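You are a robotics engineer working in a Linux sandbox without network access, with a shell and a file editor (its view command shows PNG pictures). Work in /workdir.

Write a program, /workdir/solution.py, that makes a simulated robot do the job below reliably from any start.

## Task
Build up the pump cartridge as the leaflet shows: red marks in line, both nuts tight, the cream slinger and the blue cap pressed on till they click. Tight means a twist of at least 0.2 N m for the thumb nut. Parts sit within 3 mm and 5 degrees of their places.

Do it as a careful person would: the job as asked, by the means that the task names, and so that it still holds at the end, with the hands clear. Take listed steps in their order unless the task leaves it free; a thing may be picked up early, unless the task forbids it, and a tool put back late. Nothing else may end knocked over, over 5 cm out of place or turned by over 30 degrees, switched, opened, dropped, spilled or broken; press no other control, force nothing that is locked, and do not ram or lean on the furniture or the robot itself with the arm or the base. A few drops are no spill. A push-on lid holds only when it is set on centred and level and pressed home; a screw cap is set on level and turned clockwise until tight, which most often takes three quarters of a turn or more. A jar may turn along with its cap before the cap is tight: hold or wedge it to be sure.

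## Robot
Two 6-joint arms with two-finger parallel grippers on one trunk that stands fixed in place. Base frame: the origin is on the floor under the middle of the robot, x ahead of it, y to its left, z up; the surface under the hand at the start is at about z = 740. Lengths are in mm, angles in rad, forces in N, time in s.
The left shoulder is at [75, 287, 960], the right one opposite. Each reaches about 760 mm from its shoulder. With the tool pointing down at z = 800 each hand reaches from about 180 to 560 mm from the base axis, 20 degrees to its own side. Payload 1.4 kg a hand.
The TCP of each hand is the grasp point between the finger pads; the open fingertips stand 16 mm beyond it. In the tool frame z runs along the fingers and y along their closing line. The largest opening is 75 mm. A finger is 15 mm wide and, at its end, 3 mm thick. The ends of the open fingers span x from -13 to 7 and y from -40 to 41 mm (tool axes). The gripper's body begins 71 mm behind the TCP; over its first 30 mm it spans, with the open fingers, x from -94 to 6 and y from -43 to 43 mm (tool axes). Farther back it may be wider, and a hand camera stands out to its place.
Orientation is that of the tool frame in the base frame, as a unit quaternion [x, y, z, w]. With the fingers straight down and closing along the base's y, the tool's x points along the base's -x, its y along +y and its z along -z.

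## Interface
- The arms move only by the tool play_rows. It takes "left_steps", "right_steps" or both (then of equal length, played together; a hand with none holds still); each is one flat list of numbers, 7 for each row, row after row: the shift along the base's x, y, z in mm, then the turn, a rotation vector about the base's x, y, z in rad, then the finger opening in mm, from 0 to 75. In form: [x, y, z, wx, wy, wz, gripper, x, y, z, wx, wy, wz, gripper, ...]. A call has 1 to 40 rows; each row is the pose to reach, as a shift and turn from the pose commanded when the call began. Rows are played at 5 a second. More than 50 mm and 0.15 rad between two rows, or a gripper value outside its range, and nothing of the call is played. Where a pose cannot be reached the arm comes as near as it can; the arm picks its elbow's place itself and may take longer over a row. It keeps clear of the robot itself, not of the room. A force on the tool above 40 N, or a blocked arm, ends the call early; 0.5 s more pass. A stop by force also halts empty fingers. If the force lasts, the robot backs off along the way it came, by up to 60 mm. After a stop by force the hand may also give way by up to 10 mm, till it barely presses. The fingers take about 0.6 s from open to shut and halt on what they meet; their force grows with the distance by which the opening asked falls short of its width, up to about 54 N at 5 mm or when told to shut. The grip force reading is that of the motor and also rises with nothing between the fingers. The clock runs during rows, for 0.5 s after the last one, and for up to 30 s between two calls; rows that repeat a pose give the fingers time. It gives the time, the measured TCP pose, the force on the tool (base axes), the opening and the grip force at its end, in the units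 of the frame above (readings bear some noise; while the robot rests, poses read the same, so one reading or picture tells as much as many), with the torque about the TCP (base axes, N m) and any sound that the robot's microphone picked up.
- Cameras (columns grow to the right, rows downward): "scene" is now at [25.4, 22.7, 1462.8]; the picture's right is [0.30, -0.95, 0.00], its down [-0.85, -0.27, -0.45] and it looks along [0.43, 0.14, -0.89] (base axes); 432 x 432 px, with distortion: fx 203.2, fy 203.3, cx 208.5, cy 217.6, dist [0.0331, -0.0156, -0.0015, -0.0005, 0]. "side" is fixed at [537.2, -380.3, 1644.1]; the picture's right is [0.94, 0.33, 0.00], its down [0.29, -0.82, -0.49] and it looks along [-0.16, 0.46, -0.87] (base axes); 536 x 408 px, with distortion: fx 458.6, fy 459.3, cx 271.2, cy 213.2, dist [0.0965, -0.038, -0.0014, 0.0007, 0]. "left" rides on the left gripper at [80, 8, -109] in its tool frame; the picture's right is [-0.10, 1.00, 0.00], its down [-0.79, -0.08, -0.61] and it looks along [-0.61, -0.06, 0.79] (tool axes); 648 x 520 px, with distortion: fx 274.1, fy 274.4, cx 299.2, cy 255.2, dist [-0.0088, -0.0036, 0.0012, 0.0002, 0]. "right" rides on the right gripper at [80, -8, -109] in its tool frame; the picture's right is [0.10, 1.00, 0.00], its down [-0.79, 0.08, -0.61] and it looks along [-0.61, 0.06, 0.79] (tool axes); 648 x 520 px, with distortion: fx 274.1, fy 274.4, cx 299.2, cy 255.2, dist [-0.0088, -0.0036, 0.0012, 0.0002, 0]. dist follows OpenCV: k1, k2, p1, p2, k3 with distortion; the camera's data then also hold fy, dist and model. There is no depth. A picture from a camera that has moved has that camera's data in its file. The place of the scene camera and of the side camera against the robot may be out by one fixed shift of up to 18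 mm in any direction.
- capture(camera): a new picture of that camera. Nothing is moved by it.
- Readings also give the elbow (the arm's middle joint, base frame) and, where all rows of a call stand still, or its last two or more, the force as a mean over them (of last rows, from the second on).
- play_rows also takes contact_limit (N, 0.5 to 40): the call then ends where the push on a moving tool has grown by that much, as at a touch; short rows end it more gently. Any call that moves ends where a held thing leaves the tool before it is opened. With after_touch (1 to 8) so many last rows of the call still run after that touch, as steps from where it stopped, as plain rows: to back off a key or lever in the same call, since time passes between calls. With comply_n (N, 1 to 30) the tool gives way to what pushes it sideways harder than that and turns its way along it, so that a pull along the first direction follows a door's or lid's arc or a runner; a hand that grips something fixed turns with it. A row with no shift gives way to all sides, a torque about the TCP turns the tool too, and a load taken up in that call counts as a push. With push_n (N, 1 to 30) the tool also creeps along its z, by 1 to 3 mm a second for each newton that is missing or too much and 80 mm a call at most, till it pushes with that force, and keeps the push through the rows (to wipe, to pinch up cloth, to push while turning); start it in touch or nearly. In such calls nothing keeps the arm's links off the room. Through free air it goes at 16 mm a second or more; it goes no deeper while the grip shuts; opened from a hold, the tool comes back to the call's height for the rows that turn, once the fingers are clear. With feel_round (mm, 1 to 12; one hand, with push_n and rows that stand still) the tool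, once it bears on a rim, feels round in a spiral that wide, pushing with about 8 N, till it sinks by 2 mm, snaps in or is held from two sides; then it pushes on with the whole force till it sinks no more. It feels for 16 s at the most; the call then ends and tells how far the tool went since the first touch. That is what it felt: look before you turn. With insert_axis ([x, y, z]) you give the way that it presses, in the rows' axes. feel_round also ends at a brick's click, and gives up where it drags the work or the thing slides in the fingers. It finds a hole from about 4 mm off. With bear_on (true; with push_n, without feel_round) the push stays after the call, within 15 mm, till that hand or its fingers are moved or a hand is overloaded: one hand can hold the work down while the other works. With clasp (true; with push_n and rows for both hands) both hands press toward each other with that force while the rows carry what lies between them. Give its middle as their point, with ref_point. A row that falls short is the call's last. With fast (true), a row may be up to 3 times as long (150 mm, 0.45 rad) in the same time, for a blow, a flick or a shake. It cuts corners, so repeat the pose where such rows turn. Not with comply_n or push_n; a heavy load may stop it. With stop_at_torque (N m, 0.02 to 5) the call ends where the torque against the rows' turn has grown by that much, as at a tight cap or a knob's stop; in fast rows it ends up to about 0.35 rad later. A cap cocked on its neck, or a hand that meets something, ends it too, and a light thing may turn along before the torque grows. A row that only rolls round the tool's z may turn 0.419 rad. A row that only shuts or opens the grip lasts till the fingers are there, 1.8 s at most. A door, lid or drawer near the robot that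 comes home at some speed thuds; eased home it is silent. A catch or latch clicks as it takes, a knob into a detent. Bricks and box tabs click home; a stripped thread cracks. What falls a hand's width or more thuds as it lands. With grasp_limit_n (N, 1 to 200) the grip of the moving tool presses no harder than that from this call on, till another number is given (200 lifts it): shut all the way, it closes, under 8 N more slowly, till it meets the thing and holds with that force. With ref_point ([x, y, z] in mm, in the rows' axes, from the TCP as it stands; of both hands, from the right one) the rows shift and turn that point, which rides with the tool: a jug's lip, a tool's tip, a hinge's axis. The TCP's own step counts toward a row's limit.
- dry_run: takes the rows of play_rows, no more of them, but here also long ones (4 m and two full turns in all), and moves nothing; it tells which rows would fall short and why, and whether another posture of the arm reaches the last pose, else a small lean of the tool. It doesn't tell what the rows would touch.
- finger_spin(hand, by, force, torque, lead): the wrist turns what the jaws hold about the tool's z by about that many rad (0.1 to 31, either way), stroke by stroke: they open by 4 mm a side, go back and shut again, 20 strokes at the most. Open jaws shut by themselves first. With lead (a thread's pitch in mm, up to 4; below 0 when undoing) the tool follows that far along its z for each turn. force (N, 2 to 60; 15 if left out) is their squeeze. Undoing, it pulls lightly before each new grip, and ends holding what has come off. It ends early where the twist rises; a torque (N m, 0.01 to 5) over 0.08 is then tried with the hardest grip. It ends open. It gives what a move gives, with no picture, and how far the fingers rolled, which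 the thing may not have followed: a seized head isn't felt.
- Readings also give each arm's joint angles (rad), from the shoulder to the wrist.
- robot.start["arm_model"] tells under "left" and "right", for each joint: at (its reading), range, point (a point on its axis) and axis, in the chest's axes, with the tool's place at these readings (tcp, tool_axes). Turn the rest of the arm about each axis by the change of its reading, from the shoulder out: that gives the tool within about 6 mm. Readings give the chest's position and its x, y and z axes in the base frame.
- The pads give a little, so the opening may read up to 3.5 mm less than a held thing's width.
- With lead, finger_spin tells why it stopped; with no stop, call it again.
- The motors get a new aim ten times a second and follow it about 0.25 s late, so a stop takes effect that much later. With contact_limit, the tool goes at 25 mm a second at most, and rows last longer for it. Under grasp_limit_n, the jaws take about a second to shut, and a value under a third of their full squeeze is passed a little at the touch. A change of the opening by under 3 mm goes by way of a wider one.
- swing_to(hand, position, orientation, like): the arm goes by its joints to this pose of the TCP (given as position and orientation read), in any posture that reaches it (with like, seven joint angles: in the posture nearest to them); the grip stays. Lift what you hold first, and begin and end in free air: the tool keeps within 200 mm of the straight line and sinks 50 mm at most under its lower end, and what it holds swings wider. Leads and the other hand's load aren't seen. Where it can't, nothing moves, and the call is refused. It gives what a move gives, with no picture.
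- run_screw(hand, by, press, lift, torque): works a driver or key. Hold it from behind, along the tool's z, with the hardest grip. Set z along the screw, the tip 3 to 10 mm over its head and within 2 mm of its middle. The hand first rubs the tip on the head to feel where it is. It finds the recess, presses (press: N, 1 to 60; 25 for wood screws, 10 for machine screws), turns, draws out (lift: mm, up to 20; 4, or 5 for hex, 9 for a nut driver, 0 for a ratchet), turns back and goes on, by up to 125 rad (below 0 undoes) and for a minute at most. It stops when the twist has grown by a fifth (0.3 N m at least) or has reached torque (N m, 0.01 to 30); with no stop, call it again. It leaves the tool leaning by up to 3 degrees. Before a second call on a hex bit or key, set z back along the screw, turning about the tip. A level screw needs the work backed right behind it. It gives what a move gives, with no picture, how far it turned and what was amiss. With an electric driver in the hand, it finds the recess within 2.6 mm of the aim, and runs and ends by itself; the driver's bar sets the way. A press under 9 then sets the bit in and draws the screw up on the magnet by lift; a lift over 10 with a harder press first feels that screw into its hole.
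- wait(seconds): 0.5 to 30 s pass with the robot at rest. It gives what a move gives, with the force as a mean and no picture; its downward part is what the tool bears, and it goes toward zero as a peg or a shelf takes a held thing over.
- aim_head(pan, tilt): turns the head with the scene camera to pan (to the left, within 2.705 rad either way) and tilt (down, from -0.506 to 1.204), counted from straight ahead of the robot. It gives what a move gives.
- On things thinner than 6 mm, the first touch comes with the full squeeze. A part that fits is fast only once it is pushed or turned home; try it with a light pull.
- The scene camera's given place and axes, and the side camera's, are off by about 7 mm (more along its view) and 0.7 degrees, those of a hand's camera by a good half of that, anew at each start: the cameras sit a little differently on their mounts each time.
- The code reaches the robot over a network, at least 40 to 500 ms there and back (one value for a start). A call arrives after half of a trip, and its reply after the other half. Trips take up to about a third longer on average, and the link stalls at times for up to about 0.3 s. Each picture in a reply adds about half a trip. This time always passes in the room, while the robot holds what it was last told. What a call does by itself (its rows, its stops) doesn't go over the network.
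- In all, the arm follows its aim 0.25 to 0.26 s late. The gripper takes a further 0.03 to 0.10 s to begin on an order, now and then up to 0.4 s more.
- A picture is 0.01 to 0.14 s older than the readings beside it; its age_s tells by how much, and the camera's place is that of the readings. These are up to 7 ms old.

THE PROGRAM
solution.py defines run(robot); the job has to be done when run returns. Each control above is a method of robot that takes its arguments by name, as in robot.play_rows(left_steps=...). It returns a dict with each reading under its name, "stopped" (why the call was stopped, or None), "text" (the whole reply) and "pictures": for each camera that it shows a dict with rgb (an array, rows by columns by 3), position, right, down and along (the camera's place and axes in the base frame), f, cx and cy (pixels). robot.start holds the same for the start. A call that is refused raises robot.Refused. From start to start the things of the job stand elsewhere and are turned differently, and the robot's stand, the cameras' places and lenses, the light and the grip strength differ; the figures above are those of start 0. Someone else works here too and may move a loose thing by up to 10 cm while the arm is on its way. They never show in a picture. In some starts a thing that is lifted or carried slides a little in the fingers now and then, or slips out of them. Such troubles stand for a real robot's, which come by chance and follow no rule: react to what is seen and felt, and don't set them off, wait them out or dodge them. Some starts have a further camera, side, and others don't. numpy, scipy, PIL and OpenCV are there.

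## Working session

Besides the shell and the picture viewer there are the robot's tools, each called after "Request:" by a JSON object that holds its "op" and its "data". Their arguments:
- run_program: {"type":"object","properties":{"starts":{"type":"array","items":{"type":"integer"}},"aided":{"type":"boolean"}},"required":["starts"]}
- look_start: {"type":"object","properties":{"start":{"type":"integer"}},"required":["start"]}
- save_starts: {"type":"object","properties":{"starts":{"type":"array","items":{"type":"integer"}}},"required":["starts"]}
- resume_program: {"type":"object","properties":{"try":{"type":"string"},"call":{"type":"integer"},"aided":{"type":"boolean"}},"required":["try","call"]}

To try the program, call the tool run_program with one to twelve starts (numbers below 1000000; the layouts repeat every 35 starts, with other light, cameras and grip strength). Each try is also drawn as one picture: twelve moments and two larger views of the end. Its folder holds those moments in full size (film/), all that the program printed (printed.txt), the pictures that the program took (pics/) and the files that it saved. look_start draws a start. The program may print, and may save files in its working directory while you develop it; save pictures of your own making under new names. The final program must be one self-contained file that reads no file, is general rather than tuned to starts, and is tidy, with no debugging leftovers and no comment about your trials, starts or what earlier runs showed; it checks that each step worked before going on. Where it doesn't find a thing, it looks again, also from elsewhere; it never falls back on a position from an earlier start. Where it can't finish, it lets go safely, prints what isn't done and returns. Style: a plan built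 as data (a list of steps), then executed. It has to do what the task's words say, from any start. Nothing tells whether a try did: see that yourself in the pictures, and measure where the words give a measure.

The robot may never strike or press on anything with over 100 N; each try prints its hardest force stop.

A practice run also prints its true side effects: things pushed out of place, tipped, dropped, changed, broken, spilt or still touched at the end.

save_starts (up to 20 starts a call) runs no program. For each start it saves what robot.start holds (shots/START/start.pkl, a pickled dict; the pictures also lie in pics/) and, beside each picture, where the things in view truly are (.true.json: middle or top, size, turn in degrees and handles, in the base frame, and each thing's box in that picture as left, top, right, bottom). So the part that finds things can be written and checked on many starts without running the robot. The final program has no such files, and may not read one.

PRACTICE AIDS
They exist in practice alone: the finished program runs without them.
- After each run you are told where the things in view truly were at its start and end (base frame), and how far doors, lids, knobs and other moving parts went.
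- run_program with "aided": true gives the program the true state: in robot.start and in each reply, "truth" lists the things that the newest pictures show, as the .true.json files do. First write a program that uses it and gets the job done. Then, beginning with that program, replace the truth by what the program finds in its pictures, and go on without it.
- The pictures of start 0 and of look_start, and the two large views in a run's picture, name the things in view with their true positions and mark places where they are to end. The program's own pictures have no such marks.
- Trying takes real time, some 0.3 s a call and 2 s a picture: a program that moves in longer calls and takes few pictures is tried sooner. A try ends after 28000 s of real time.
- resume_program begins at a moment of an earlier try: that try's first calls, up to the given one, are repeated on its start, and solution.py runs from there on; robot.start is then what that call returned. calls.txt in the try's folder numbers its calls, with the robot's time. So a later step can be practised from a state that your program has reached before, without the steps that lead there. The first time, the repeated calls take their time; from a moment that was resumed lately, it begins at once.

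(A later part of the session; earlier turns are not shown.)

```bash
cd /workdir/src; cat k_handle.py m_job.py z_run.py
```

```text
# ---------------------------------------------------------------- taking, passing on and putting down

def held_grip(arm):
    """The grip that the arm has on what it holds."""
    return Grips(inv(arm.held.local)[None], *np.array([[arm.width], [arm.width], [0.0 if arm.firm else np.inf]]))


def sighted(world, picture, thing):
    least = 0.18 if thing.kind.colour is BROWN else 0.38 if thing.kind in PLATES else 0.28
    return picture is not None and world.sight(picture, picture.arm, thing, thing.shape, least).quality >= least


def tell_way_round(world, thing):
    """Look at a part's sign till it is plain which way round the part lies."""
    (_, face, flip), eyes = SIGNS[thing.kind], []
    for elevation, arm in product((45, 30), by_nearness(world, thing.centre)):
        if abs(thing.proof) < 20:
            world.other(arm).make_room(thing.centre)
            picture = arm.look_at(ring(thing.centre, 60), elevation, taken=eyes, along=thing.T[:3, :3] @ face)
            if sighted(world, picture, thing):
                eyes.append(picture.T[:3, 3])
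                thing.proof += way_round(thing.kind, thing.T, [picture], world.bodies(thing))
    if thing.proof < 0:
        thing.reframe(flip)
        thing.proof *= -1


def may_have_slid(thing, shift, angle):
    """Allow for a held thing having slid along the pads and swung between them."""
    thing.loosen(scatter((shift, 0.15, shift), (0.7, angle, 0.7), inv(thing.local) @ pose(PAD)))


def sight_held(arm, picture):
    """Find the held thing in the fingers, where it may have slid a little, or more if the picture says so."""
    world, thing = arm.world, arm.held
    may_have_slid(thing, 1.2, 4)
    plain, doubt = world.sight(picture, picture.arm, thing, thing.shape, np.inf).quality, world.P.copy()
    may_have_slid(thing, 4, 12)
    if world.sight(picture, picture.arm, thing, thing.shape, np.inf).quality < plain + 0.12:
        world.P = doubt
    return sighted(world, picture, thing)


def reach_for(arm, thing, grip):
    """Bring the open fingers round a thing, looking at it twice on the way."""
    world = arm.world

    def tool(back):
        return thing.T @ grip.G @ pose(-back * Z)

    world.other(arm).make_room(thing.centre)
    arm.settle(arm.way_to(arm.inverse(tool(thing.kind.standoff)), grip.opening), grip.opening)
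    standing = not thing.in_hand and abs(thing.T[2, 2]) > 0.995
    if not thing.in_hand:
        thing.loosen(scatter(2.5, 3, pose(thing.shape.centre)))
    if standing and thing.kind not in (STAND, *NESTS):
        foot = apply(thing.T, thing.shape.corners)[:, 2].min()
        world.rest(thing, thing.T[2, 3] - foot + (TABLE if foot < TABLE + 7.5 else TABLE + 15))
    for back in (18, 0):
        picture = arm.look()
        sight_fixtures(world, picture, thing.centre)
        if thing.in_hand:
            world.sight(picture, arm, thing.parent, Fingertips(thing.parent.opening))
        if not sighted(world, picture, thing) and back:
            if not thing.in_hand:
                world.lose(thing)
            raise Trouble(f"the {thing.kind.name} is not where it was")
        arm.settle(arm.straight(tool(back + 16), tool(back), pace=12))


def close_on(arm, thing, grip):
    """Shut the fingers, make sure that the thing is between them, and reckon where it now sits.

    A light part would shoot out of a makeshift grip at the full squeeze.
    """
    def shortfall():
        return norm((thing.T @ grip.G - arm.T)[:3, 3])

    if shortfall() > 2.5:
        arm.shake([arm.goal])
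    before = inv(arm.T) @ thing.T
    if shortfall() < 8:
        arm.shut(None if grip.width or thing.kind.mass > 0.1 else 6 + 150 * thing.kind.mass)
    width = arm.opening
    if not max(grip.width - 4, 1.2) < width < (grip.width + 2.5 if grip.width else grip.opening - 1.5):
        arm.grip(grip.opening)
        if not thing.in_hand:
            arm.world.lose(thing)
        raise Trouble(f"the fingers, {width} mm apart, missed the {thing.kind.name}")
    off = untwist(pose(-PAD) @ before @ grip.G @ pose(PAD)) * (1, 0, 1, 0, 1, 0)
    arm.held, arm.width, arm.firm = thing, grip.width or width + 1, grip.width > 0
    thing.reset(pose(PAD) @ twist(off) @ pose(-PAD) @ inv(grip.G), scatter(0.15, 0.5) if arm.firm else scatter(3, 8), arm)
    may_have_slid(thing, 0.7, 2)


def pick(arm, thing, grip):
    reach_for(arm, thing, grip)
    tool = arm.T
    try:
        close_on(arm, thing, grip)
        arm.lift(30)
    except Trouble:
        arm.world.misses.append(tool)
        raise
    if not arm.firm:
        sight_held(arm, arm.look())


def let_go(arm, opening, parent=None):
    """Take the strain out of the arm and open the fingers."""
    thing, arm.held = arm.held, None
    thing.attach(parent)
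    arm.push = np.zeros(6)
    arm.play([arm.q] * 2)
    arm.grip(opening)


def pass_on(giver, plan):
    """Hand the held thing to the other arm."""
    world, thing = giver.world, giver.held
    taker = world.other(giver)
    giver.settle(giver.way_to(plan.q))
    sight_held(giver, giver.look())
    reach_for(taker, thing, plan.grip)
    close_on(taker, thing, plan.grip)
    giver.held = None
    giver.grip(giver.width + 8)
    giver.line(giver.forward(giver.goal) @ pose(-STANDOFF * Z), pace=12)
    taker.line(taker.forward(taker.goal) @ pose(-STANDOFF / 2 * Z))


def on_bench(world, points):
    cells = np.round((points[..., :2] - GRID[0, 0, :2]) / CELL).astype(int).clip(0, np.array(GRID.shape[:2]) - 1)
    return world.bench[cells[..., 0], cells[..., 1]].all(-1)


def reach_of(arm, points):
    return norm((points - arm.chain.points[0])[..., :2], axis=-1)


def resting_places(arm, taker, keep_free=()):
    """Poses of the tool that put the held thing on a free place in the taker's reach: upright, or else as it hangs."""
    world, thing = arm.world, arm.held
    shape, grip, (tray,) = thing.shape, held_grip(arm), world.all(PLATE_TRAY)
    places = RANDOM.uniform((180, -450, TABLE), (600, 620, TABLE), (5000, 3))
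    on_tray = np.all(np.abs(apply(inv(tray.T), places)[:, :2]) < tray.kind.size[:2] / 2 - shape.radius - 8, axis=1)
    on_tray &= norm(places - apply(tray.T, TRAY_SLOT), axis=1) > 25
    gap = np.min([other.hull.distance(apply(inv(T), places + (8 + 15 * on_tray[:, None]) * Z))
                  + 99 * on_tray * (other is tray.shape) for other, T in [*world.obstacles(), *keep_free]], 0) - shape.radius
    places[:, 2] += 15 * on_tray
    worth = np.minimum(gap, 45) - sum(np.maximum(np.abs(reach_of(hand, places) - 340) - 80, 0) / 3 for hand in (arm, taker))
    worth[~on_bench(world, ring(places[:, None], 2 * shape.radius + 40)) | (gap < 3)] = -np.inf
    chosen = []
    while len(chosen) < 25 and np.isfinite(worth).any():
        chosen.append(pose(places[worth.argmax()]))
        worth[norm(places - chosen[-1][:3, 3], axis=1) < 40] = -np.inf
    for attitude in (pose(), pose(R=thing.T[:3, :3]), DOWN @ pose(R=thing.local[:3, :3]))[::2 if arm.firm else 1]:
        lying = attitude @ pose(-shape.centre)
        tips = apply(grip.G[0], spread(TIP_CORNERS, min(arm.width + 5, WIDEST)))
        lying = raised(lying, -apply(lying, np.r_[shape.corners, tips])[:, 2].min())
        ways = Grips(turn(Z, angles(24)) @ lying @ grip.G, *np.repeat([grip.width, grip.width, [0]], 24, axis=1))
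        for place in chosen:
            yield from place @ RANDOM.permutation(placing(arm, ways, thing, place, 0, 60).best(24).G)[:4]


def set_down(arm, tool):
    """Put the held thing down. If it is not upright it may roll over, so it has to be looked for."""
    thing = arm.held
    arm.settle(arm.way_to(arm.inverse(raised(tool, 60))))
    arm.settle(arm.straight(raised(tool, 6)))
    arm.line(raised(tool, -4), pace=3)
    let_go(arm, arm.width + 14)
    arm.back_off()
    if tilt_of(thing.T) > 0.15 or not arm.firm:
        arm.world.lose(thing)


def plan_slide(world):
    """The shift that brings the stand into easy reach of the arms, and the parts that lie in its way."""
    stand, shifts = world.stand, np.array(list(product(range(-260, 1, 10), range(-150, 151, 10), [0])))
    nearer, farther = np.sort([reach_of(arm, stand.T[:3, 3] + shifts) for arm in world.arms], axis=0)
    cost = np.maximum(nearer - 425, 0) / 15 + np.maximum(farther - 480, 0) / 120 + norm(shifts, axis=1) / 250
    cost += np.maximum(330 - stand.T[0, 3] - shifts[:, 0], 0) / 15
    touched = {}
    for thing in world.things[1:]:
        points, ways = apply(inv(stand.T) @ thing.T, thing.shape.cloud)[:, :2], (shifts @ stand.T[:3, :2])[:, None]
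        gaps = np.array([(np.abs(points - share * ways) - STAND.size[:2] / 2).max(2).min(1) for share in np.arange(9) / 8])
        touched[thing] = gaps.min(0) < np.minimum(gaps[0] - 0.5, 22)
        cost[touched[thing]] += np.inf if thing.kind in FIXTURES else 1.5
    return shifts[cost.argmin()], [thing for thing in touched if touched[thing][cost.argmin()]]


def cheapest(options):
    """Of some entries that begin with a set of grips: the best grip of all, with the rest of its entry."""
    options = [(grips.best()[0], *rest) for grips, *rest in options if len(grips.best())]
    if not options:
        raise Trouble("no hand can get at it")
    return min(options, key=lambda option: option[0].cost)


def slide_stand(world, shift):
    """Slide the stand by its block or, a short way at a time as it may swing round, by a stud."""
    stand = world.stand
    options = [(picking(arm, stand, stand.T), arm) for arm in world.arms]
    for grips, arm in options:
        grips.cost += picking(arm, stand, shifted(stand.T, shift)).cost
    grip, arm = cheapest(options)
    if grip.width < 10:
        shift = unit(shift) * min(norm(shift), 70)
    reach_for(arm, stand, grip)
    close_on(arm, stand, grip)
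    try:
        arm.push = np.r_[12 * unit(shift), 0, 0, 0]
        arm.line(shifted(arm.forward(arm.goal), shift), pace=7)
    finally:
        let_go(arm, grip.opening)
        stand.reset(flat(*stand.T[:2, 3], TABLE, yaw_of(stand.T)), scatter((4, 4, 0.1), (0.02, 0.02, 4)))
        world.lose(stand)
    arm.line(arm.T @ pose(-STAND.standoff * Z), pace=12)


def drawn(part, aside, shift):
    """The poses of a part on its way as it is drawn by a point aside from its middle, behind which it swings round."""
    shares, handle = np.linspace(0, 1, 7), part.centre + aside
    angle = np.arctan2(np.cross(shift, aside)[2], shift @ aside)
    rate = norm(aside) * norm(shift) / (aside @ aside + 30 ** 2)
    swing = 2 * np.arctan(np.tan(angle / 2) * np.exp(-rate * shares)) - angle
    return pose(handle + np.outer(shares, shift)) @ turn(Z, swing) @ pose(-handle) @ part.T


def drags(arm, part):
    """Ways to draw a part with the shut fingertips to where it is easier to grip: a plate by a hole, others by the top.

    Each is a set of poses for the fingers, at costs that compare with those of makeshift grips, and the shift.
    """
    world, is_plate = arm.world, part.kind in PLATES
    outward, depth = unit((part.centre - arm.chain.points[0]) * (1, 1, 0)), 9 if is_plate else 4
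    for aside in np.outer((0, *STUDS), part.T[:3, 0]) if is_plate else [4 * outward]:
        start = placing(arm, fingertip_poses(part, aside), part, part.T, -depth, 30).best(150)
        for length, way in product((45, 90, 150) if len(start) else (), turn(Z, angles(24))[:, :3, 0]):
            poses = drawn(part, aside, length * way)
            points, end = apply(raised(poses, 1), part.shape.cloud), poses[-1]
            gaps = np.min([shape.distance(apply(inv(T), points), 25).min(1) for shape, T in world.obstacles(part)], 0)
            if gaps.min() < min(gaps[0], 4) - 0.5 or not on_bench(world, ring(end[:3, 3], 140)):
                continue
            grips, ease = start, picking(arm, part, end).cost.min()
            for share in (0.5, 1):
                grips = placing(arm, grips, part, shifted(part.T, share * length * way), -depth, 30)
            usual = 1 if is_plate and tilt_of(end) < 0.08 and np.isfinite(ease) else 4.5
            ease = min(ease, reach_of(arm, end[:3, 3]) / 10 - 8 * is_plate * abs(outward @ end[:3, 0]))
            grips.cost = usual + (grips.cost / 3 + ease + length / 100 + norm(aside) / 20 - gaps[-1] / 10) / 100
            grips.cost += miss_cost(world, part.T @ grips.G)
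            yield grips, length * way


def drag(arm, part, grip, shift):
    reach_for(arm, part, grip)
    T, force = raised(arm.forward(arm.goal), -5), 2 + 10 * part.kind.mass
    arm.world.misses.append(arm.T)
    part.reset(shifted(part.T, 0.6 * shift), scatter(3, 3))
    arm.world.lose(part)
    arm.push = np.r_[-force * Z, 0, 0, 0]
    arm.shake(arm.straight(T, pace=3))
    arm.push[:2] = 0.6 * force * unit(shift)[:2]
    arm.line(shifted(T, shift), pace=8)
    arm.back_off()


# ---------------------------------------------------------------- the job

@dataclass(eq=False)
class Step:
    """One part to be fitted: its seat on another part, and the heights over the seat at which it meets a rim."""

    kind: Kind
    on: Kind
    seat: np.ndarray
    rims: tuple
    drop: float = 0.0  # the height from which it is left to slide home, or is pressed or screwed home
    aside: float = 0.0  # how far the first rim's middle lies off the seat's, along y
    finish: str = ""


PLAN = [
    *[Step(PIN, STAND, flat(x, y, 22), (12,), drop=3) for x, y in PIN_HOLES],
    Step(THICK_RING, STAND, flat(0, 0, 34), (74, 14)),
    Step(TALL_ROTOR, STAND, flat(0, 0, 23.5), (22, 10.5), aside=1.5),
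    *[Step(LONG_VANE, TALL_ROTOR, flat(x, 0, 10.5), (21.5,), drop=15) for x in (16, -16)],
    Step(MIDDLE_PLATE, STAND, flat(0, 0, 56), (52,)),
    Step(THIN_RING, STAND, flat(0, 0, 66), (42,)),
    Step(SHORT_ROTOR, TALL_ROTOR, flat(0, 0, 42.5), (16, 9.5), aside=1.5),
    *[Step(SHORT_VANE, SHORT_ROTOR, flat(x, 0, 0), (15.5,), drop=10) for x in (16, -16)],
    Step(COVER, STAND, flat(0, 0, 82), (26,)),
    *[Step(WASHER, STAND, flat(x, 0, 94), (14,), drop=6) for x in STUDS],
    *[Step(NUT, STAND, flat(x, 0, 98), (10,), drop=3, finish="screw") for x in STUDS],
    Step(BUSH, COVER, flat(0, 0, 3), (25, 9)),
    Step(SLINGER, BUSH, flat(0, 0, 18), (7,), finish="click"),
    Step(CAP, COVER, flat(0, -PORT, 3), (9,), finish="click"),
    Step(VALVE, COVER, flat(0, PORT, 3), (9,), drop=2),
]
AROUND = np.array(list(product(np.arange(-3.6, 3.7, 0.3), np.arange(-3.6, 3.7, 0.3), [0])))
ATTEMPTS = 10
EASY_REACH = 460
TIGHT = 0.28  # N m: the twist asked for, and some more for the joints' friction


class Fitter:
    """Works through the plan."""

    def __init__(self, robot):
        self.world, self.wishes, self.placed = World(robot), {}, {}
        for arm in self.world.arms:
            arm.read(robot.start)
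            arm.stay()

    # ------------------------------------------------ getting ready

    def survey(self, _):
        pictures = sweep(self.world)
        if self.world.bench is None:
            find_fixtures(self.world, pictures)
        find_parts(self.world, pictures)

    def bring_stand_near(self, _):
< truncated lines 327-463 >
...ouble("the stand is not where it was")
        sight_held(arm, picture)
        arm.settle(arm.straight(tool(step.rims[0] + 7)))
        points = np.r_[ring(part.T[:3, 3], min(part.kind.size[0], 80)), ring(part.centre, 4)]
        side = other.look_at(points, 30, taken=[arm.camera.T[:3, 3]], shun=[arm.inverse(tool(step.drop))])
        may_have_slid(part, 0.5, 1.5)
        for picture in (side, arm.look()):
            for thing in (*self.stack(step), part):
                sighted(world, picture, thing)
        return tool

    def offset(self, part, step):
        """Where a part is, counted from its seat."""
        return part.T[:3, 3] - self.seat(step)[:3, 3]

    def tap(self, arm, step, tool, rim, aim, miss):
        """Set the part on a rim and push it on lightly. Gives where it landed and where it got to.

        The landing is made by the shoulder alone: the other joints stick, so it is known where the part comes down.
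        """
        q = arm.inverse(shifted(tool(rim), aim - miss))
        dip = SHOULDER / -arm.chain.jacobian(q)[2, 1]
        arm.play([*arm.straight(shifted(tool(rim + 4), aim), pace=8), *(q - 3.5 * dip + SHAKE),
                  *(q + SHOULDER * FRICTION + np.outer((0, 1.5, 2.5), dip))])
        landed = self.offset(arm.held, step)
        deeper = shifted(tool(max(rim - 6, step.drop)), landed * (1, 1, 0) - miss) @ arm.held.local
        wiggle = (0, 0.04, 0.04, -0.04, -0.04, 0) if miss.any() and step.kind.alike < ROUND else (0,)
        arm.push = np.r_[-1.5 * miss.any() * Z, 0, 0, 0]
        arm.shake(arm.inverse(deeper @ turn(Z, wiggle) @ inv(arm.held.local)))
        arm.push = np.zeros(6)
        return landed, self.offset(arm.held, step)

    def start_thread(self, arm):
        """Turn the held nut a little while bearing on it, till it stays on its stud against a light pull."""
        def arc(angle):
            tools = arm.held.T @ turn(Z, np.linspace(0, angle, 5)) @ inv(arm.held.local)
            low, high = (arm.inverse(raised(tools, height)) for height in (-2, 9))
            return low[np.minimum.accumulate(np.minimum(arm.room(low), arm.room(high))) > 0]

        forth, back = arc(-0.5), arc(0.5)
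        for _ in range(3):
            arm.push = np.r_[-3 * Z, 0, 0, 0]
            arm.shake([arm.q, *back, *back[::-1], *forth])
            T, arm.push = arm.T, np.zeros(6)
            arm.shake(arm.straight(raised(T, 9), pace=5))
            caught = arm.T[2, 3] - T[2, 3] < 4.5
            arm.shake([arm.inverse(T)])
            if caught:
                return
        raise Trouble("the thumb nut's thread does not catch")

    def feel_in(self, arm, step, tool, rim, middle):
        """Tap the part on a rim, each time where the way in is likeliest, till it goes in. Gives where it did."""
        odds, miss = (1 + (AROUND ** 2).sum(1) / 2) ** -2.5, np.zeros(3)
        caught = np.exp(-cdist(AROUND, AROUND, "sqeuclidean"))
        for _ in range(10):
            aim = middle + AROUND[(caught @ odds).argmax()]
            landed, there = self.tap(arm, step, tool, rim, aim, miss)
            if there[2] < rim - (1.6 if step.finish == "screw" else 2.7):
                return there * (1, 1, 0)
            miss += 0.5 * (landed - aim) * (1, 1, 0)
            for tried, share in ((landed, 0.85), (there, 0.5)):
                odds = odds * (1 - share * np.exp(-((middle + AROUND - tried)[:, :2] ** 2).sum(1) / 0.7))
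        raise Trouble(f"the {step.kind.name} does not go in")

    def lower(self, arm, step, tool):
        middle = step.aside * self.world.stand.T[:3, 1]
        for rim in step.rims:
            middle = (self.feel_in(arm, step, tool, rim, middle) - middle) / 2
        if step.finish:
            return
        for further in (0, 3, 6):
            if self.offset(arm.held, step)[2] > step.drop + 1 + further / 4:
                arm.shake(arm.straight(shifted(tool((step.drop or -2) - further), middle), pace=6))
        if self.offset(arm.held, step)[2] > step.drop + 3:
            raise Trouble(f"the {step.kind.name} does not go home")

    def bear_down(self, arm, forces):
        """Push straight down, harder and harder till there is a click, then ease off."""
        T, clicks = arm.T, self.world.clicks
        for force in forces:
            if self.world.clicks <= clicks:
                arm.push = np.r_[-force * Z, 0, 0, 0]
                arm.shake([arm.inverse(raised(T, arm.T[2, 3] - T[2, 3]))])
        arm.push = np.outer(np.linspace(0.9, 0.1, 10), arm.push)
        arm.play([arm.goal] * 10)
        arm.push = np.zeros(6)

    def rise(self, arm):
        """Draw the empty hand straight up off the stack."""
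        T = arm.T
        arm.goal, arm.push = arm.q, np.zeros(6)
        ends = raised(T, np.linspace(max(CLEAR_HEIGHT + 15 - T[2, 3], 30), 10, 6))
        arm.line(ends[np.argmax(arm.room(arm.inverse(ends)) > 0)], pace=10)

    def release(self, arm, step):
        """Let go of the part, opening as wide as there is room."""
        world, part = self.world, arm.held
        height = self.offset(part, step)[2] if step.finish == "screw" else 0
        openings = np.minimum(arm.width + np.array([5, 9, 14]), WIDEST)
        gaps = [hand_gap(raised(arm.T, np.array([0, 10, 25])), wide, wide, world.obstacles(), 2.5).min() for wide in openings]
        let_go(arm, openings[np.argmax(gaps + openings / 20)], world.stand)
        part.reset(inv(world.stand.T) @ raised(self.seat(step), height), scatter((0.6, 0.6, 0.3), (0.3, 0.3, 1.5)), world.stand)
        part.fitted, self.placed[step] = True, part
        self.rise(arm)

    def place(self, step):
        arm, grip = self.fetch(step)
        tool, clicks = self.line_up(arm, step, grip), self.world.clicks
        try:
            self.lower(arm, step, tool)
            if step.finish == "screw":
                self.start_thread(arm)
            if step.finish == "click" and self.world.clicks == clicks:
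                self.bear_down(arm, (6, 11, 16, 22) if arm.T[2, 2] < -0.7 else (6,))
        except Trouble:
            if self.world.clicks <= clicks:
                raise
        self.release(arm, step)

    # ------------------------------------------------ finishing and checking

    def press(self, part, height, forces):
        """Push a part that stands so high over its seat home with the shut fingertips."""
        world = self.world
        grip, arm = cheapest((placing(arm, fingertip_poses(part), part, part.T, 4, height + 35), arm)
                             for arm in world.arms)
        world.other(arm).make_room(part.centre)
        arm.settle(arm.way_to(arm.inverse(raised(part.T @ grip.G, height + 35))), 0)
        sighted(world, arm.look(), world.stand)
        arm.settle(arm.straight(raised(part.T @ grip.G, height + 6)))
        arm.shake(arm.straight(raised(part.T @ grip.G, -1), pace=4))
        self.bear_down(arm, forces)
        self.rise(arm)

    def is_tight(self, arm, arc):
        """Turn the nut on in small steps, as hard as the fingers can. Tells whether it bore the twist that it has to."""
        felt = 0.0
        for q in arc[norm(arc - arm.q, axis=1).argmin() + 1:][:9]:
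            arm.play([q, q], 0)
            felt = max(felt, arm.torque[2])
            if felt > 1.5 * TIGHT:
                break
        return felt > TIGHT

    def give_stroke(self, arm, rows, quick):
        """Shut the fingers on a nut and turn it through the rows. Tells whether it went stiffly."""
        try:
            arm.play([rows[0], rows[0], *rows], 0, **({"fast": True} if quick else {"stop_at_torque": 0.2}))
        except Stopped as stop:
            if "torque" in str(stop) or "held thing" in str(stop):
                return True
            raise
        return arm.torque[2] > 0.2

    def tighten(self, nut, seat):
        """Run a nut down stroke by stroke, quickly at first, till it is tight."""
        world, opening, caught = self.world, 38, nut.T[2, 3] - seat[2, 3]
        (_, grip, angle), arm = max(((stroke(arm, nut), arm) for arm in world.arms), key=lambda option: option[0][0])
        if grip is None:
            raise Trouble("no hand can turn the nut")

        def arc(step):
            return arm.inverse(nut.T @ turn(Z, -np.linspace(0, angle, int(angle / step) + 2)) @ grip.G)

        world.other(arm).withdraw()
        arm.settle(arm.way_to(arm.inverse(raised(nut.T @ grip.G, 30)), opening), opening)
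        picture = arm.look()
        nut.loosen(scatter((0, 0, 1), 0))
        for thing in (world.stand, *world.all(COVER), nut):
            sighted(world, picture, thing)
        arm.settle(arm.straight(nut.T @ grip.G, pace=12))
        quick, tight = True, False
        try:
            for count in range(int((caught + 5) * 2 * np.pi / angle)):
                quick &= count * angle < 30 and nut.T[2, 3] > seat[2, 3] + 1.5
                stiff = self.give_stroke(arm, arc(0.3 if quick else 0.13), quick)
                between_fingers = 20 < arm.opening < 28
                quick, tight = quick and not stiff, stiff and between_fingers and self.is_tight(arm, arc(0.07))
                nut.local = raised(nut.local, -np.clip(nut.T[2, 3] - seat[2, 3], 0, angle / 2 / np.pi))
                if tight or not between_fingers:
                    break
                back = arc(0.3)[norm(arc(0.3) - arm.goal, axis=1).argmin()::-1]
                arm.play([arm.goal, arm.goal, *back], opening, fast=True)
                if stiff or count % 4 == 1:
                    arm.settle(back[-1:])
        finally:
            arm.grip(opening)
        self.rise(arm)
        if not tight:
            raise Trouble("the thumb nut does not come tight")
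        nut.local = inv(world.stand.T) @ seat

    def inspect(self, step, pictures):
        """How clearly the pictures show the step's part at its seat, and how high over it."""
        part, seat = self.placed[step], self.seat(step)
        guesses = [(part.kind, T) for T in raised(seat, np.arange(0, step.drop + 7, 3))]
        prior = scatter(1, min(60 / part.shape.radius, 5), pose(part.shape.centre))
        finding = recognise(guesses, prior, pictures, self.world.bodies(part), False)
        return finding.merit, finding.T[2, 3] - seat[2, 3] if finding.kind else 0

    def has_strayed(self, part):
        """Whether a part that isn't to be seen at its seat is found somewhere else."""
        world = self.world
        world.lose(part)
        known = list(world.things)
        self.seek_lost()
        if any(norm(thing.centre - part.centre) > 7 for thing in world.all(part.kind) if thing not in known):
            return True
        world.things = [*known, part]
        return False

    def check(self, step):
        """Look whether the part sits home, and push it there if it has stuck on the way."""
        world, part, pictures = self.world, self.placed[step], []
        for arm in world.arms:
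            if norm(arm.T[:3, 3] - part.centre) < 350:
                pictures.append(arm.look())
                for thing in self.stack(step):
                    sighted(world, pictures[-1], thing)
        merit, height = self.inspect(step, pictures)
        if merit < 0.35:
            merit, height = self.inspect(step, close_looks(world, part.centre, part.kind.size[0], (50, 50)))
        if merit < 0.33 and not step.finish and self.has_strayed(part):
            del self.placed[step]
            raise Trouble(f"the {part.kind.name} has not stayed in its place")
        if merit > 0.35 and height > (6 if part.kind is WASHER else 4) and step.drop and not step.finish:
            self.press(part, height, (2, 4))

    def make_fast(self):
        """Press on the parts that click in, till a click has been heard for each."""
        parts = [part for step, part in self.placed.items() if step.finish == "click"]
        for part in reversed(parts):
            if self.world.clicks < len(parts):
                self.press(part, 3, (8, 16, 24))
        if self.world.clicks < len(parts):
            raise Trouble(f"the {parts[-1].kind.name} does not click")

    def carry_out(self, step, attempt):
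        """Do a step, or what is left of it. Every other attempt begins with a new grip."""
        world, self.wishes = self.world, {}
        if world.holder and attempt % 2 == 0:
            part = world.holder.held
            self.put_aside(world.holder, step=step if part.kind is step.kind else None)
            if part in world.things:
                world.lose(part)
        if step not in self.placed:
            self.place(step)
        part = self.placed[step]
        if step.finish == "screw":
            self.tighten(part, self.seat(step))
        self.make_fast()
        self.check(step)

    # ------------------------------------------------ troubles

    def seek_lost(self):
        world = self.world
        while world.lost:
            kind, point = world.lost.pop()
            if kind is STAND:
                seek_stand(world)
            else:
                seek(world, kind, point)

    def recover(self):
        """Get the hands clear, feel whether a held part is still there, and look for whatever is lost."""
        world = self.world
        for arm in world.arms:
            if arm.held:
                arm.goal, arm.push = arm.q, np.zeros(6)
                arm.grip(0)
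                if arm.opening < 1.2:
                    world.lose(arm.held)
                    arm.held = None
        for arm in sorted(world.arms, key=lambda arm: arm.held is not None):
            arm.back_off()
        for arm in (*world.arms, world.left):
            if not arm.held:
                with suppress(Trouble):
                    arm.withdraw()
        self.seek_lost()

    def persist(self, action, *arguments):
        """Try an action again and again, putting things right in between."""
        for attempt in range(ATTEMPTS):
            try:
                if attempt:
                    self.recover()
                return action(*arguments, attempt)
            except Trouble as trouble:
                if attempt == ATTEMPTS - 1:
                    raise
                print(f"trying again: {trouble}")

    def leave(self, _):
        """Put down what is still held and take both hands away."""
        if self.world.holder:
            self.put_aside(self.world.holder)
        for arm in self.world.arms:
            arm.back_off()
            arm.withdraw()


def run(robot):
    fitter, left_to_do = Fitter(robot), list(PLAN)
    try:
        fitter.persist(fitter.survey)
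        with suppress(Trouble):
            fitter.persist(fitter.bring_stand_near)
        while left_to_do:
            fitter.persist(fitter.carry_out, left_to_do[0])
            left_to_do.pop(0)
        print("The cartridge is built up.")
    except (Trouble, robot.Refused) as trouble:
        print(f"Stopped: {trouble}. Not done: " + ", ".join(step.kind.name for step in left_to_do))
    with suppress(Trouble, robot.Refused):
        fitter.persist(fitter.leave)
```

```bash
cd /workdir/src; sed -n 55,200p m_job.py; cat ../dev/mock.py
```

```text
            find_fixtures(self.world, pictures)
        find_parts(self.world, pictures)

    def bring_stand_near(self, _):
        """Slide the stand into reach where it is too far off, first putting aside the parts that are in its way."""
        world = self.world
        for _ in range(12):
            self.seek_lost()
            if not world.holder and min(reach_of(arm, world.stand.centre) for arm in world.arms) < EASY_REACH:
                return
            shift, parts = plan_slide(world)
            if parts and not world.holder:
                grip, arm, part = cheapest((picking(arm, part, part.T), arm, part) for arm in world.arms for part in parts)
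                pick(arm, part, grip)
            if world.holder:
                way = [(STAND_SWEEP, shifted(world.stand.T, share * shift)) for share in np.linspace(0, 1, 5)]
                self.put_aside(world.holder, way)
            elif norm(shift) > 15:
                slide_stand(world, shift)
            else:
                return

    # ------------------------------------------------ fetching a part

    def seat(self, step):
        return self.world.all(step.on)[0].T @ step.seat

    def placing(self, arm, grips, part, step, least=0.0):
        seat = self.seat(step)
        return placing(arm, grips, part, seat, step.drop, CLEAR_HEIGHT - seat[2, 3], least=least)

    def wanted(self, arm, part, step):
        """All grips of a part, at what it costs this arm to fit the part from them."""
        if arm not in self.wishes:
            grips = self.wishes[arm] = self.placing(arm, grips_of(part.kind), part, step)
            grips.cost = on_any_side(grips, part.kind)
        return self.wishes[arm]

    def handover(self, arm, grip, part, step, tries):
        """How the other hand can take a part out of this grip to fit it. A short vane has no room for two hands."""
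        if part.kind is SHORT_VANE:
            return Meeting(np.inf)
        return meeting(arm, grip, self.wanted(self.world.other(arm), part, step), tries)

    def choose_grip(self, part, T, step):
        """The cost, the arm and the grip to take a part from T with, so that this arm or the other one can fit it."""
        picks = {arm: picking(arm, part, T) for arm in self.world.arms}
        options = [(np.inf, None, None)]
        for arm, grips in picks.items():
            if len(grips.best()):
                total = grips.cost + self.wanted(arm, part, step).cost
                options.append((total.min(), arm, grips[total.argmin()]))
        for (some, gain), (arm, grips) in product([(np.s_[:24:3], 2.5), (np.s_[1::3], 10)], picks.items()):
            ways = len(grips) // len(part.kind.symmetries)
            for grip in grips[grips.cost.reshape(-1, ways).argmin(0) * ways + np.arange(ways)].best(90)[some]:
                if min(option[0] for option in options) > grip.cost + gain:
                    cost = self.handover(arm, grip, part, step, 2500).cost
                    options.append((grip.cost + 2 + min(cost, 20), arm, grip))
        return min(options, key=lambda option: option[0])

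    def take(self, step):
        """Pick up the part for a step that is the easiest to fit, or draw it to where it can be picked up."""
        world = self.world
        self.seek_lost()
        if all(part.fitted for part in world.all(step.kind)):
            find_parts(world, sweep(world))
        parts = [part for part in world.all(step.kind) if not part.fitted]
        if not parts:
            raise Trouble(f"no {step.kind.name} is to be seen")
        if step.kind in SIGNS:
            tell_way_round(world, parts[0])
        _, arm, grip, part = min(((*self.choose_grip(part, part.T, step), part) for part in parts),
                                 key=lambda option: option[0])
        shift = None
        if arm is None:
            arm = by_nearness(world, part.centre)[0]
            try:
                grip, shift = cheapest([(improvised(arm, part), None), *drags(arm, part)])
            except Trouble:
                world.lose(part)
                raise
        if shift is None:
            pick(arm, part, grip)
        else:
            drag(arm, part, grip, shift)

    def put_aside(self, arm, keep_free=(), step=None):
        """Set the held part down, for a step so that it is easy to take up and fit from there."""
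        part = arm.held
        taker = min(self.world.arms, key=lambda hand: self.wanted(hand, part, step).cost.min()) if step else arm
        tools = list(islice(resting_places(arm, taker, keep_free), 16 if step else 1))
        if not tools:
            raise Trouble(f"there is no place to put the {part.kind.name} down")
        if step:
            tools = sorted(tools[::4 if part.kind.alike == ROUND and tilt_of(tools[0] @ part.local) < 0.1 else 1],
                           key=lambda tool: round(2 * min(self.choose_grip(part, tool @ part.local, step)[0], 99)))
        set_down(arm, tools[0])

    def fetch(self, step):
        """Get a part for the step into a hand that can fit it. Gives that arm and its grip."""
        world, passed = self.world, False
        for _ in range(12):
            if not world.holder:
                self.take(step)
                continue
            arm, part = world.holder, world.holder.held
            ways = self.placing(arm, held_grip(arm).turned(part.kind), part, step, -1).best()
            cost, plan = ways.cost.min(initial=np.inf), Meeting(np.inf)
            if cost > 2.5 and not passed and arm.firm:
                plan = self.handover(arm, held_grip(arm)[0], part, step, 10000)
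            passed = plan.cost + 2 < cost
            if passed:
                pass_on(arm, plan)
            elif len(ways):
                return arm, ways[0]
            else:
                self.put_aside(arm, step=step)
        raise Trouble(f"no grip was found from which the {step.kind.name} can be fitted")

    # ------------------------------------------------ fitting it

    def stack(self, step):
        """What to look at to learn where a step's seat is."""
        top = [part for part in self.placed.values() if part.kind in PLATES][-1:]
        return list(dict.fromkeys([self.world.stand, *top, *self.world.all(step.on)]))

    def line_up(self, arm, step, grip):
        """Hold the part just over its first rim and look from two sides. Gives the tool's pose for each height."""
        world, part, other = self.world, arm.held, self.world.other(arm)
        part.reframe(inv(grip.G @ part.local))

        def tool(height):
            return raised(self.seat(step), height) @ inv(part.local)

        other.make_room(world.stand.centre)
        arm.travel(arm.inverse(tool(CLEAR_HEIGHT - self.seat(step)[2, 3])))
        world.stand.loosen(scatter((1, 1, 0), (0, 0, 1)))
        picture = arm.look()
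        if not any([sighted(world, picture, thing) for thing in self.stack(step)[:2]]):
            world.lose(world.stand)
            raise Trouble("the stand is not where it was")
        sight_held(arm, picture)
        arm.settle(arm.straight(tool(step.rims[0] + 7)))
        points = np.r_[ring(part.T[:3, 3], min(part.kind.size[0], 80)), ring(part.centre, 4)]
        side = other.look_at(points, 30, taken=[arm.camera.T[:3, 3]], shun=[arm.inverse(tool(step.drop))])
        may_have_slid(part, 0.5, 1.5)
"""dev: a perfect robot without pictures, to shake out errors in the logic"""
import core,os,sys
os.makedirs('/tmp/mock',exist_ok=True);os.chdir('/tmp/mock')
exec('''
class R:
    Refused=KeyError
def play(s,postures,opening=None,**o):
    postures=np.array(postures)
    if np.isnan(postures).any(): raise Trouble("nan")
    s.aim(postures);CNT[0]+=1;CNT[1]+=len(postures)*.2+.8
    if opening is not None: s.asked=opening
    s.q=s.goal=postures[-1];s.opening=max(s.asked,W[0] if s.asked==0 else 0) if not s.held else s.width
    p=np.atleast_2d(s.push)[-1];s.torque=-1.1*p[3:]+(0,0,.5*('fast' not in o));s.world.clicks+=p[2]<-23
Hand.play=play;W=[0];CNT=[0,0]
class Pic: pass
def look(s):
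    p=Pic();p.arm=s;p.T=s.camera.T;return p
Hand.look=look
World.sight=lambda s,p,a,f,sh,least=0:Fit(f.T,0,60,100)
_c=close_on
def close_on(a,t,g): W[0]=g.width or g.opening-10;_c(a,t,g);W[0]=24;print(a.name[0]+str(round(g.width)),end=' ')
_lose=World.lose;GONE=[]
def lose(s,t):
    if t.kind is not STAND: print('LOSE',end=' ');s.things.remove(t);GONE.append(t)
World.lose=lose
def seek_lost(s):
    while GONE: s.world.things.append(GONE.pop())
Fitter.seek_lost=seek_lost
_p=Fitter.persist
def persist(s,*a):
    try: return _p(s,*a)
    except Trouble as e:
        if 'cannot be gripped' not in str(e): raise
        return _p(s,*a)
Fitter.persist=persist
Fitter.inspect=lambda *a:(.5,0);_st=Fitter.start_thread
def st_(s,a):
    try: _st(s,a)
    except Trouble as e:
        if 'catch' not in str(e): raise
Fitter.start_thread=st_;way_round=lambda *a:30
_w=Hand.way_to
def way_to(s,q,o=None):
    try: return _w(s,q,o)
    except Trouble:
        o=s.world.other(s);print([(s.forward(x)[:3,3].round(),x,arm_gap(s,x,40).round(),mutual_gap(s,x,o,o.q).round(),body_gap(hand_balls(s,x,40),s.world.obstacles()).round()) for x in (s.goal,q)]);raise
Hand.way_to=way_to
def tr(n):
    g=globals()[n]
    def f(*a): print(n,end=' ');return g(*a)
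    globals()[n]=f
for n in ('pass_on','set_down','slide_stand','improvised','drag'): tr(n)
_la=Hand.look_at
def look_at(s,pts,*a,**k):
    p=_la(s,pts,*a,**k)
    if p is None or norm(p.T[:3,3]-pts[0])>320: print('NOVIEW' if p is None else 'far',end=' ')
    return p
Hand.look_at=look_at
ATTEMPTS=1
for r in sys.argv[1:]:
    w=layout(int(r));f=Fitter.__new__(Fitter);f.world=w;f.placed={};w.lost=[];w.clicks=0;CNT[:]=0,0;t0=time.time()
    for a in w.arms: a.q=a.goal=rest_posture(a);a.opening=30;a.stay();a.width=0
    print('\\n##',r,int(r)%35,w.stand.centre.round(),end=' ')
    try: f.persist(f.bring_stand_near)
    except Trouble as e: print('GAVE UP',e,end=' ')
    print(w.stand.centre.round(),end=' ')
    for k,st in enumerate(PLAN):
        if all(t.fitted for t in w.all(st.kind)): t=w.add(st.kind,f.seat(st),scatter(1,1));t.fitted=True;continue
        print(f'|{k+1}',end=' ')
        try: f.persist(f.carry_out,st)
        except Trouble as e:
            import traceback;print('GAVE UP',e,[(x.name,x.lineno) for x in traceback.extract_tb(e.__traceback__)][2:],end=' ')
            if st not in f.placed: t=w.holder.held if w.holder else [t for t in w.all(st.kind) if not t.fitted][0];t.reset(f.seat(st),scatter(1,1));t.fitted=True
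            for a in w.arms: a.held=None;a.q=a.goal=rest_posture(a)
    f.persist(f.leave);print(np.round(CNT),round(time.time()-t0),flush=True)
''',core.__dict__)
```

```bash
cd /workdir/dev; cut -c200-1200 /tmp/m1.txt /tmp/m2.txt; cat ../src/h_hands.py | sed -n 1,110p; cat ../src/b_robot.py
```

```text
 l18 |15 l24 GAVE UP the thumb nut does not come tight [('persist', 484), ('carry_out', 445), ('tighten', 385)] |16 l24 far GAVE UP the thumb nut does not come tight [('persist', 484), ('carry_out', 445), ('tighten', 385)] |17 r24 |18 r24 |19 r14 |20 l14 [ 475. 1729.] 92

3 r18 |14 r18 |15 r24 GAVE UP the thumb nut does not come tight [('persist', 484), ('carry_out', 445), ('tighten', 385)] |16 r24 GAVE UP the thumb nut does not come tight [('persist', 484), ('carry_out', 445), ('tighten', 385)] |17 l24 |18 improvised drag LOSE r24 |19 r14 set_down l14 |20 r14 [ 498. 1805.] 130

down l4 |12 l60 |13 r18 |14 r18 far |15 l24 GAVE UP the thumb nut does not come tight [('persist', 484), ('carry_out', 445), ('tighten', 385)] |16 r24 GAVE UP the thumb nut does not come tight [('persist', 484), ('carry_out', 445), ('tighten', 385)] |17 r24 |18 r24 |19 l14 |20 l14 [ 501. 1799.] 128

 |12 l60 |13 l18 |14 l18 |15 l24 GAVE UP the thumb nut does not come tight [('persist', 484), ('carry_out', 445), ('tighten', 385)] |16 improvised l0 set_down LOSE l24 GAVE UP the thumb nut does not come tight [('persist', 484), ('carry_out', 445), ('tighten', 385)] |17 l24 |18 r24 set_down l24 |19 l14 far |20 l14 [ 515. 1854.] 111


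# ---------------------------------------------------------------- moving the arms

STIFFNESS = np.array([80.0, 80, 80, 12, 10, 10])  # N m for each rad that a joint is held off its aim
FRICTION = np.array([4, 9, -13, 9, 5, 6]) * 1e-3  # how far an aim may lead its joint before that moves
NO_GRASP_LIMIT = 200
SHOULDER = np.eye(6)[1]
SHAKE = np.outer(np.r_[np.linspace(2.6, 0.9, 10) * (-1) ** np.arange(10), 0, 0], FRICTION)


class Trouble(Exception):
    """Something did not go as planned."""


class Stopped(Trouble):
    """A move ended early."""


class Hand(Arm):
    """An arm that can be moved. `goal` is the posture it was last sent to."""

    def __init__(self, world, name):
        super().__init__(world, name)
        self.goal, self.command, self.asked, self.width = self.q, pose(), WIDEST, 0.0
        self.bias, self.push, self.way_back, self.firm, self.gentle = np.zeros(6), np.zeros(6), [], True, False

    def read(self, reply):
        """Take in a reply. The tool's pose is given more finely than the joints, so it sharpens them."""
        q = np.delete(reply[self.name + "_joint angles"], 2)
        T = self.chain.forward(q)
        R = Rotation.from_quat(reply[self.name + "_orientation"]).as_matrix()
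        weights = np.repeat([1 / 0.08, 1 / 0.0008], 3)
        rest = np.r_[reply[self.name + "_position"] - T[:3, 3], rotvec(R @ T[:3, :3].T)] * weights
        J = self.chain.jacobian(q) * weights[:, None]
        self.moved(q + np.linalg.solve(J.T @ J + np.eye(6) / 0.0005 ** 2, J.T @ rest), reply[self.name + "_opening"])
        self.force, self.torque = (np.array(reply[self.name + key]) for key in ("_force", "_wrist_torque"))

    def stay(self):
        """Take the pose that the arm has come to as the commanded one."""
        self.goal, self.command = self.q, self.chain.forward(self.q)
        self.bias, self.push = np.zeros(6), np.zeros(6)

    def aim(self, q):
        """The pose that the soft joints must be told so that they come to q, bear their load and push as wanted."""
        load = self.chain.weight(q, self.held) - self.chain.weight(q)
        push = np.einsum("...i,...ij->...j", self.push * np.repeat([1e-3, 1], 3), self.chain.jacobian(q))
        T = self.chain.forward(np.clip(q + (push - load) / STIFFNESS, *(Chain.RANGE + (0.01, -0.01)).T))
        return pose(T[..., :3, 3] + self.bias[:3], rot(self.bias[3:]) @ T[..., :3, :3])

    def play(self, postures, opening=None, **options):
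        """Go through the postures, one row each (more where a step is long)."""
        world, postures = self.world, np.array(postures)
        if np.isnan(postures).any():
            raise Trouble(f"the {self.name} arm does not reach that far")
        if norm(postures - self.goal, axis=1).max() > 0.02:
            self.way_back = []
        self.asked = self.asked if opening is None else float(np.clip(opening, 0, WIDEST))
        if self.gentle and self.asked > 0:
            self.gentle, options["grasp_limit_n"] = False, NO_GRASP_LIMIT
        poses = []
        for A, B in pairwise([self.command, *self.aim(postures)]):
            d = untwist(inv(A) @ B) / (3 if options.get("fast") else 1)
            count = 1 + int(max(norm(d[:3]) / 48, norm(d[3:]) / 0.146))
            poses += list(between(A, B, np.arange(1, count + 1) / count))
        for first in range(0, len(poses), 40):
            some, C = poses[first:first + 40], self.command
            rows = [(*(T[:3, 3] - C[:3, 3]), *rotvec(T[:3, :3] @ C[:3, :3].T), self.asked) for T in some]
            reply = world.robot.play_rows(**{self.name + "_steps": np.ravel(rows).tolist()}, **options)
            for arm in world.arms:
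                arm.read(reply)
            self.command = some[-1]
            world.listen(reply)
            if reply["stopped"] or "out of reach" in reply["text"]:
                if not reply["stopped"]:
                    way = np.vstack([self.goal, postures])
                    self.way_back = way[norm(way - self.q, axis=1).argmin()::-1][:4]
                for arm in world.arms:
                    arm.stay()
                raise Stopped(reply["stopped"] or f"the {self.name} arm fell short")
        self.goal = postures[-1]

    def paced(self, waypoints, pace):
        """Rows along a path of postures, at most `pace` mm apart, easing in and out."""
        dense = np.vstack([np.linspace(a, b, 16) for a, b in pairwise(waypoints)])
        T = self.chain.forward(dense)
        steps = np.maximum(norm(np.diff(T[:, :3, 3], axis=0), axis=1) / pace,
                           norm(rotvec((inv(T[:-1]) @ T[1:])[:, :3, :3]), axis=1) / 0.14)
        way = np.r_[0, np.cumsum(steps + 1e-9)]
        k = np.arange(int(way[-1]) + 3)
        ease = np.cumsum(np.minimum.reduce([(k + 1) / 2, (len(k) - k) / 3, np.ones(len(k))]))
        return np.transpose([np.interp(ease / ease[-1] * way[-1], way, joint) for joint in dense.T])

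    def straight(self, *poses, pace=25.0):
        """Rows that take the tool along straight lines through the poses."""
        corners = [self.forward(self.goal), *poses]
        q = self.inverse(np.concatenate([between(A, B, np.linspace(0, 1, 7)) for A, B in pairwise(corners)]))
        if self.room(q).min() < -0.02:
            raise Trouble(f"the {self.name} arm cannot go straight there")
        other = self.world.other(self)
        for posture in (rest_posture(other), RAISED_POSTURE):
            if not other.held and mutual_gap(self, q, other, other.goal, False).min() < -5:
                other.withdraw(posture)
        return self.paced(q, pace)

    def line(self, *poses, pace=25.0, opening=None):
        self.play(self.straight(*poses, pace=pace), opening)

    def lift(self, height):
        """Go straight up or, where the arm is too short for that, by the shoulder alone."""


# ---------------------------------------------------------------- the robot's build

TABLE = 740.0
CLEAR_HEIGHT = TABLE + 135
TIP = 16.0
PAD = np.array([0.8, 0, TIP - 4])
DOWN = turn(Y, np.pi)
WIDEST = 75.0
CAMERA = np.array([80.0, 7.8, -109.0])
CAMERA_BOX = [(70, -118), (91, -102), (107, -122), (86, -138)]
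MID_POSTURE = np.array([0.4, 0.5, 1.5, 0.9, 1.57, 0.0])

# Cuts through a finger: z, its back and front along x, its inside and outside along y from the half opening.
FINGER = [(TIP, -5.4, 7, -0.1, 2.85), (-10.8, -28.5, 7, 0.6, 7.65), (-35, -50.2, 7, 2.25, 17.5), (-54, -90, 7, 4, 25),
          (-66, -94, 7, 4, 25)]
GRIPPER_BODY = [Solid(oblong(102, 86, x=-43), -101, -64), Solid(circle(62, x=-44), -190, -101)]
BASE_PLATE = Shape(Solid(oblong(336, 886), 790, 860))
WALL = Shape(Solid(oblong(2400, 400, y=-200), 700, 1700))


def finger(side, opening):
    """The solids of one finger, from its tip up."""
    cuts = [(z, oblong(front - back, outside - inside, 0, (front + back) / 2, side * (opening + inside + outside) / 2))
            for z, back, front, inside, outside in FINGER]
    return [Solid(low, z0, z1, top=high, soft=0.05) for (z1, high), (z0, low) in zip(cuts, cuts[1:])]


@lru_cache(64)
def gripper(opening):
    return Shape(*finger(1, opening), *finger(-1, opening), *GRIPPER_BODY)


class Fingertips(Shape):
    """The fingers' ends as the hand's own camera sees them: dark shapes with nothing but an outline."""

    def __init__(self, opening):
        super().__init__(*finger(1, opening)[:2], *finger(-1, opening)[:2])
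        for solid in self.solids:
            solid.sharp[:] = False

    def edges(self, eye):
        edges = super().edges(eye)
        return edges[(edges[:, 6] % 4 == SIDE) | (edges[:, 2] == TIP)]


class Chain:
    """The joints of one arm as it is built. Every method takes one posture or pose, or a stack of them."""

    RANGE = np.array([[-2.583, 3.019], [-1.536, 2.059], [0.035, 3.054], [-1.536, 1.536], [0.035, 3.107],
                      [-2.059, 2.059]])

    def __init__(self, side):
        self.side = side
        self.points = np.array([[x, side * 300, z] for x, z in
                                ((60, 919), (80, 960), (80, 1224), (20, 1469), (20, 1543), (20, 1543))], float)
        self.axes = np.array([-side * Z, Y, Y, Y, -side * X, Y])
        self.tool = pose((64, side * 133.7, 1543)) @ turn(X, side * np.pi / 2)
        along = unit(np.array([-0.6094, -side * 0.0597, 0.7906]))
        right = unit(np.cross(along, Z))
        self.mount = pose(CAMERA * (1, side, 1), np.c_[right, np.cross(along, right), along])

    def frames(self, q):
        """The tool's pose, and a point on each joint's axis with that axis."""
        T, points, axes = pose(np.zeros(np.shape(q)[:-1] + (3,))), [], []
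        for k, (point, axis) in enumerate(zip(self.points, self.axes)):
            points.append(T[..., :3, :3] @ point + T[..., :3, 3])
            axes.append(T[..., :3, :3] @ axis)
            joint = turn(axis, q[..., k])
            joint[..., :3, 3] = point - joint[..., :3, :3] @ point
            T = T @ joint
        return T @ self.tool, np.stack(points, -2), np.stack(axes, -2)

    def forward(self, q):
        return self.frames(q)[0]

    def inverse(self, T):
        """The posture for a pose of the tool; not a number where the arm is too short."""
        s, x, z = self.side, T[..., :3, 0], T[..., :3, 2]
        wrist = T[..., :3, 3] - 166.3 * z - 44 * x - (60, s * 300, 960)
        out = unit(wrist * (1, 1, 0))
        across = np.cross(Z, out)
        pitch = np.arctan2((z * out).sum(-1), z[..., 2]) % (2 * np.pi)
        u, v = (wrist * out).sum(-1) - 20 - 74 * np.sin(pitch), wrist[..., 2] - 74 * np.cos(pitch)
        upper, fore = 264, np.hypot(60, 245)
        cos = (u * u + v * v - upper ** 2 - fore ** 2) / (2 * upper * fore)
        bend = np.arccos(np.where(np.abs(cos) < 0.99, cos, np.nan))
        shoulder = np.arctan2(u, v) - np.arctan2(fore * np.sin(bend), upper + fore * cos)
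        elbow = bend + np.arctan2(60, 245)
        level = out * np.cos(pitch)[..., None] - Z * np.sin(pitch)[..., None]
        return np.stack([-s * np.arctan2(out[..., 1], out[..., 0]), shoulder, elbow, pitch - shoulder - elbow,
                         np.arccos(np.clip(-s * (z * across).sum(-1), -1, 1)),
                         np.arctan2(-s * (np.cross(level, x) * z).sum(-1), (level * x).sum(-1))], -1)

    def room(self, q):
        """How far a posture is from the nearest end of a joint's travel, or from a straight elbow or wrist."""
        ends = np.minimum(q - self.RANGE[:, 0], self.RANGE[:, 1] - q).min(-1)
        return np.nan_to_num(np.minimum.reduce([ends, q[..., 2] - 0.38, 1.35 - np.abs(q[..., 4] - np.pi / 2)]), nan=-1)

    def jacobian(self, q):
        """How the tool shifts and turns, in the base's axes, with each joint."""
        T, points, axes = self.frames(q)
        return np.swapaxes(np.concatenate([np.cross(axes, T[..., None, :3, 3] - points), axes], -1), -1, -2)

    def weight(self, q, held=None):
        """The torque (N m) that the arm's own weight and that of a held thing put on each joint."""
        T, points, axes = self.frames(q)
        p = np.moveaxis(points, -2, 0)
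        masses = [(1, 1.47, (p[1] + p[2]) / 2), (2, 0.98, (p[2] + p[3]) / 2), (3, 0.47, 0.2 * p[3] + 0.8 * p[4]),
                  (5, 1.1, p[4] + T[..., :3, :3] @ (6, 0, 67))]
        if held:
            masses.append((5, held.kind.mass, T[..., :3, :] @ held.local @ (*held.shape.centre, 1)))
        lever = sum(mass * (centre[..., None, :] - points) * (np.arange(6) <= joint)[:, None]
                    for joint, mass, centre in masses)
        return (lever[..., 0] * axes[..., 1] - lever[..., 1] * axes[..., 0]) * 9.81e-3
```

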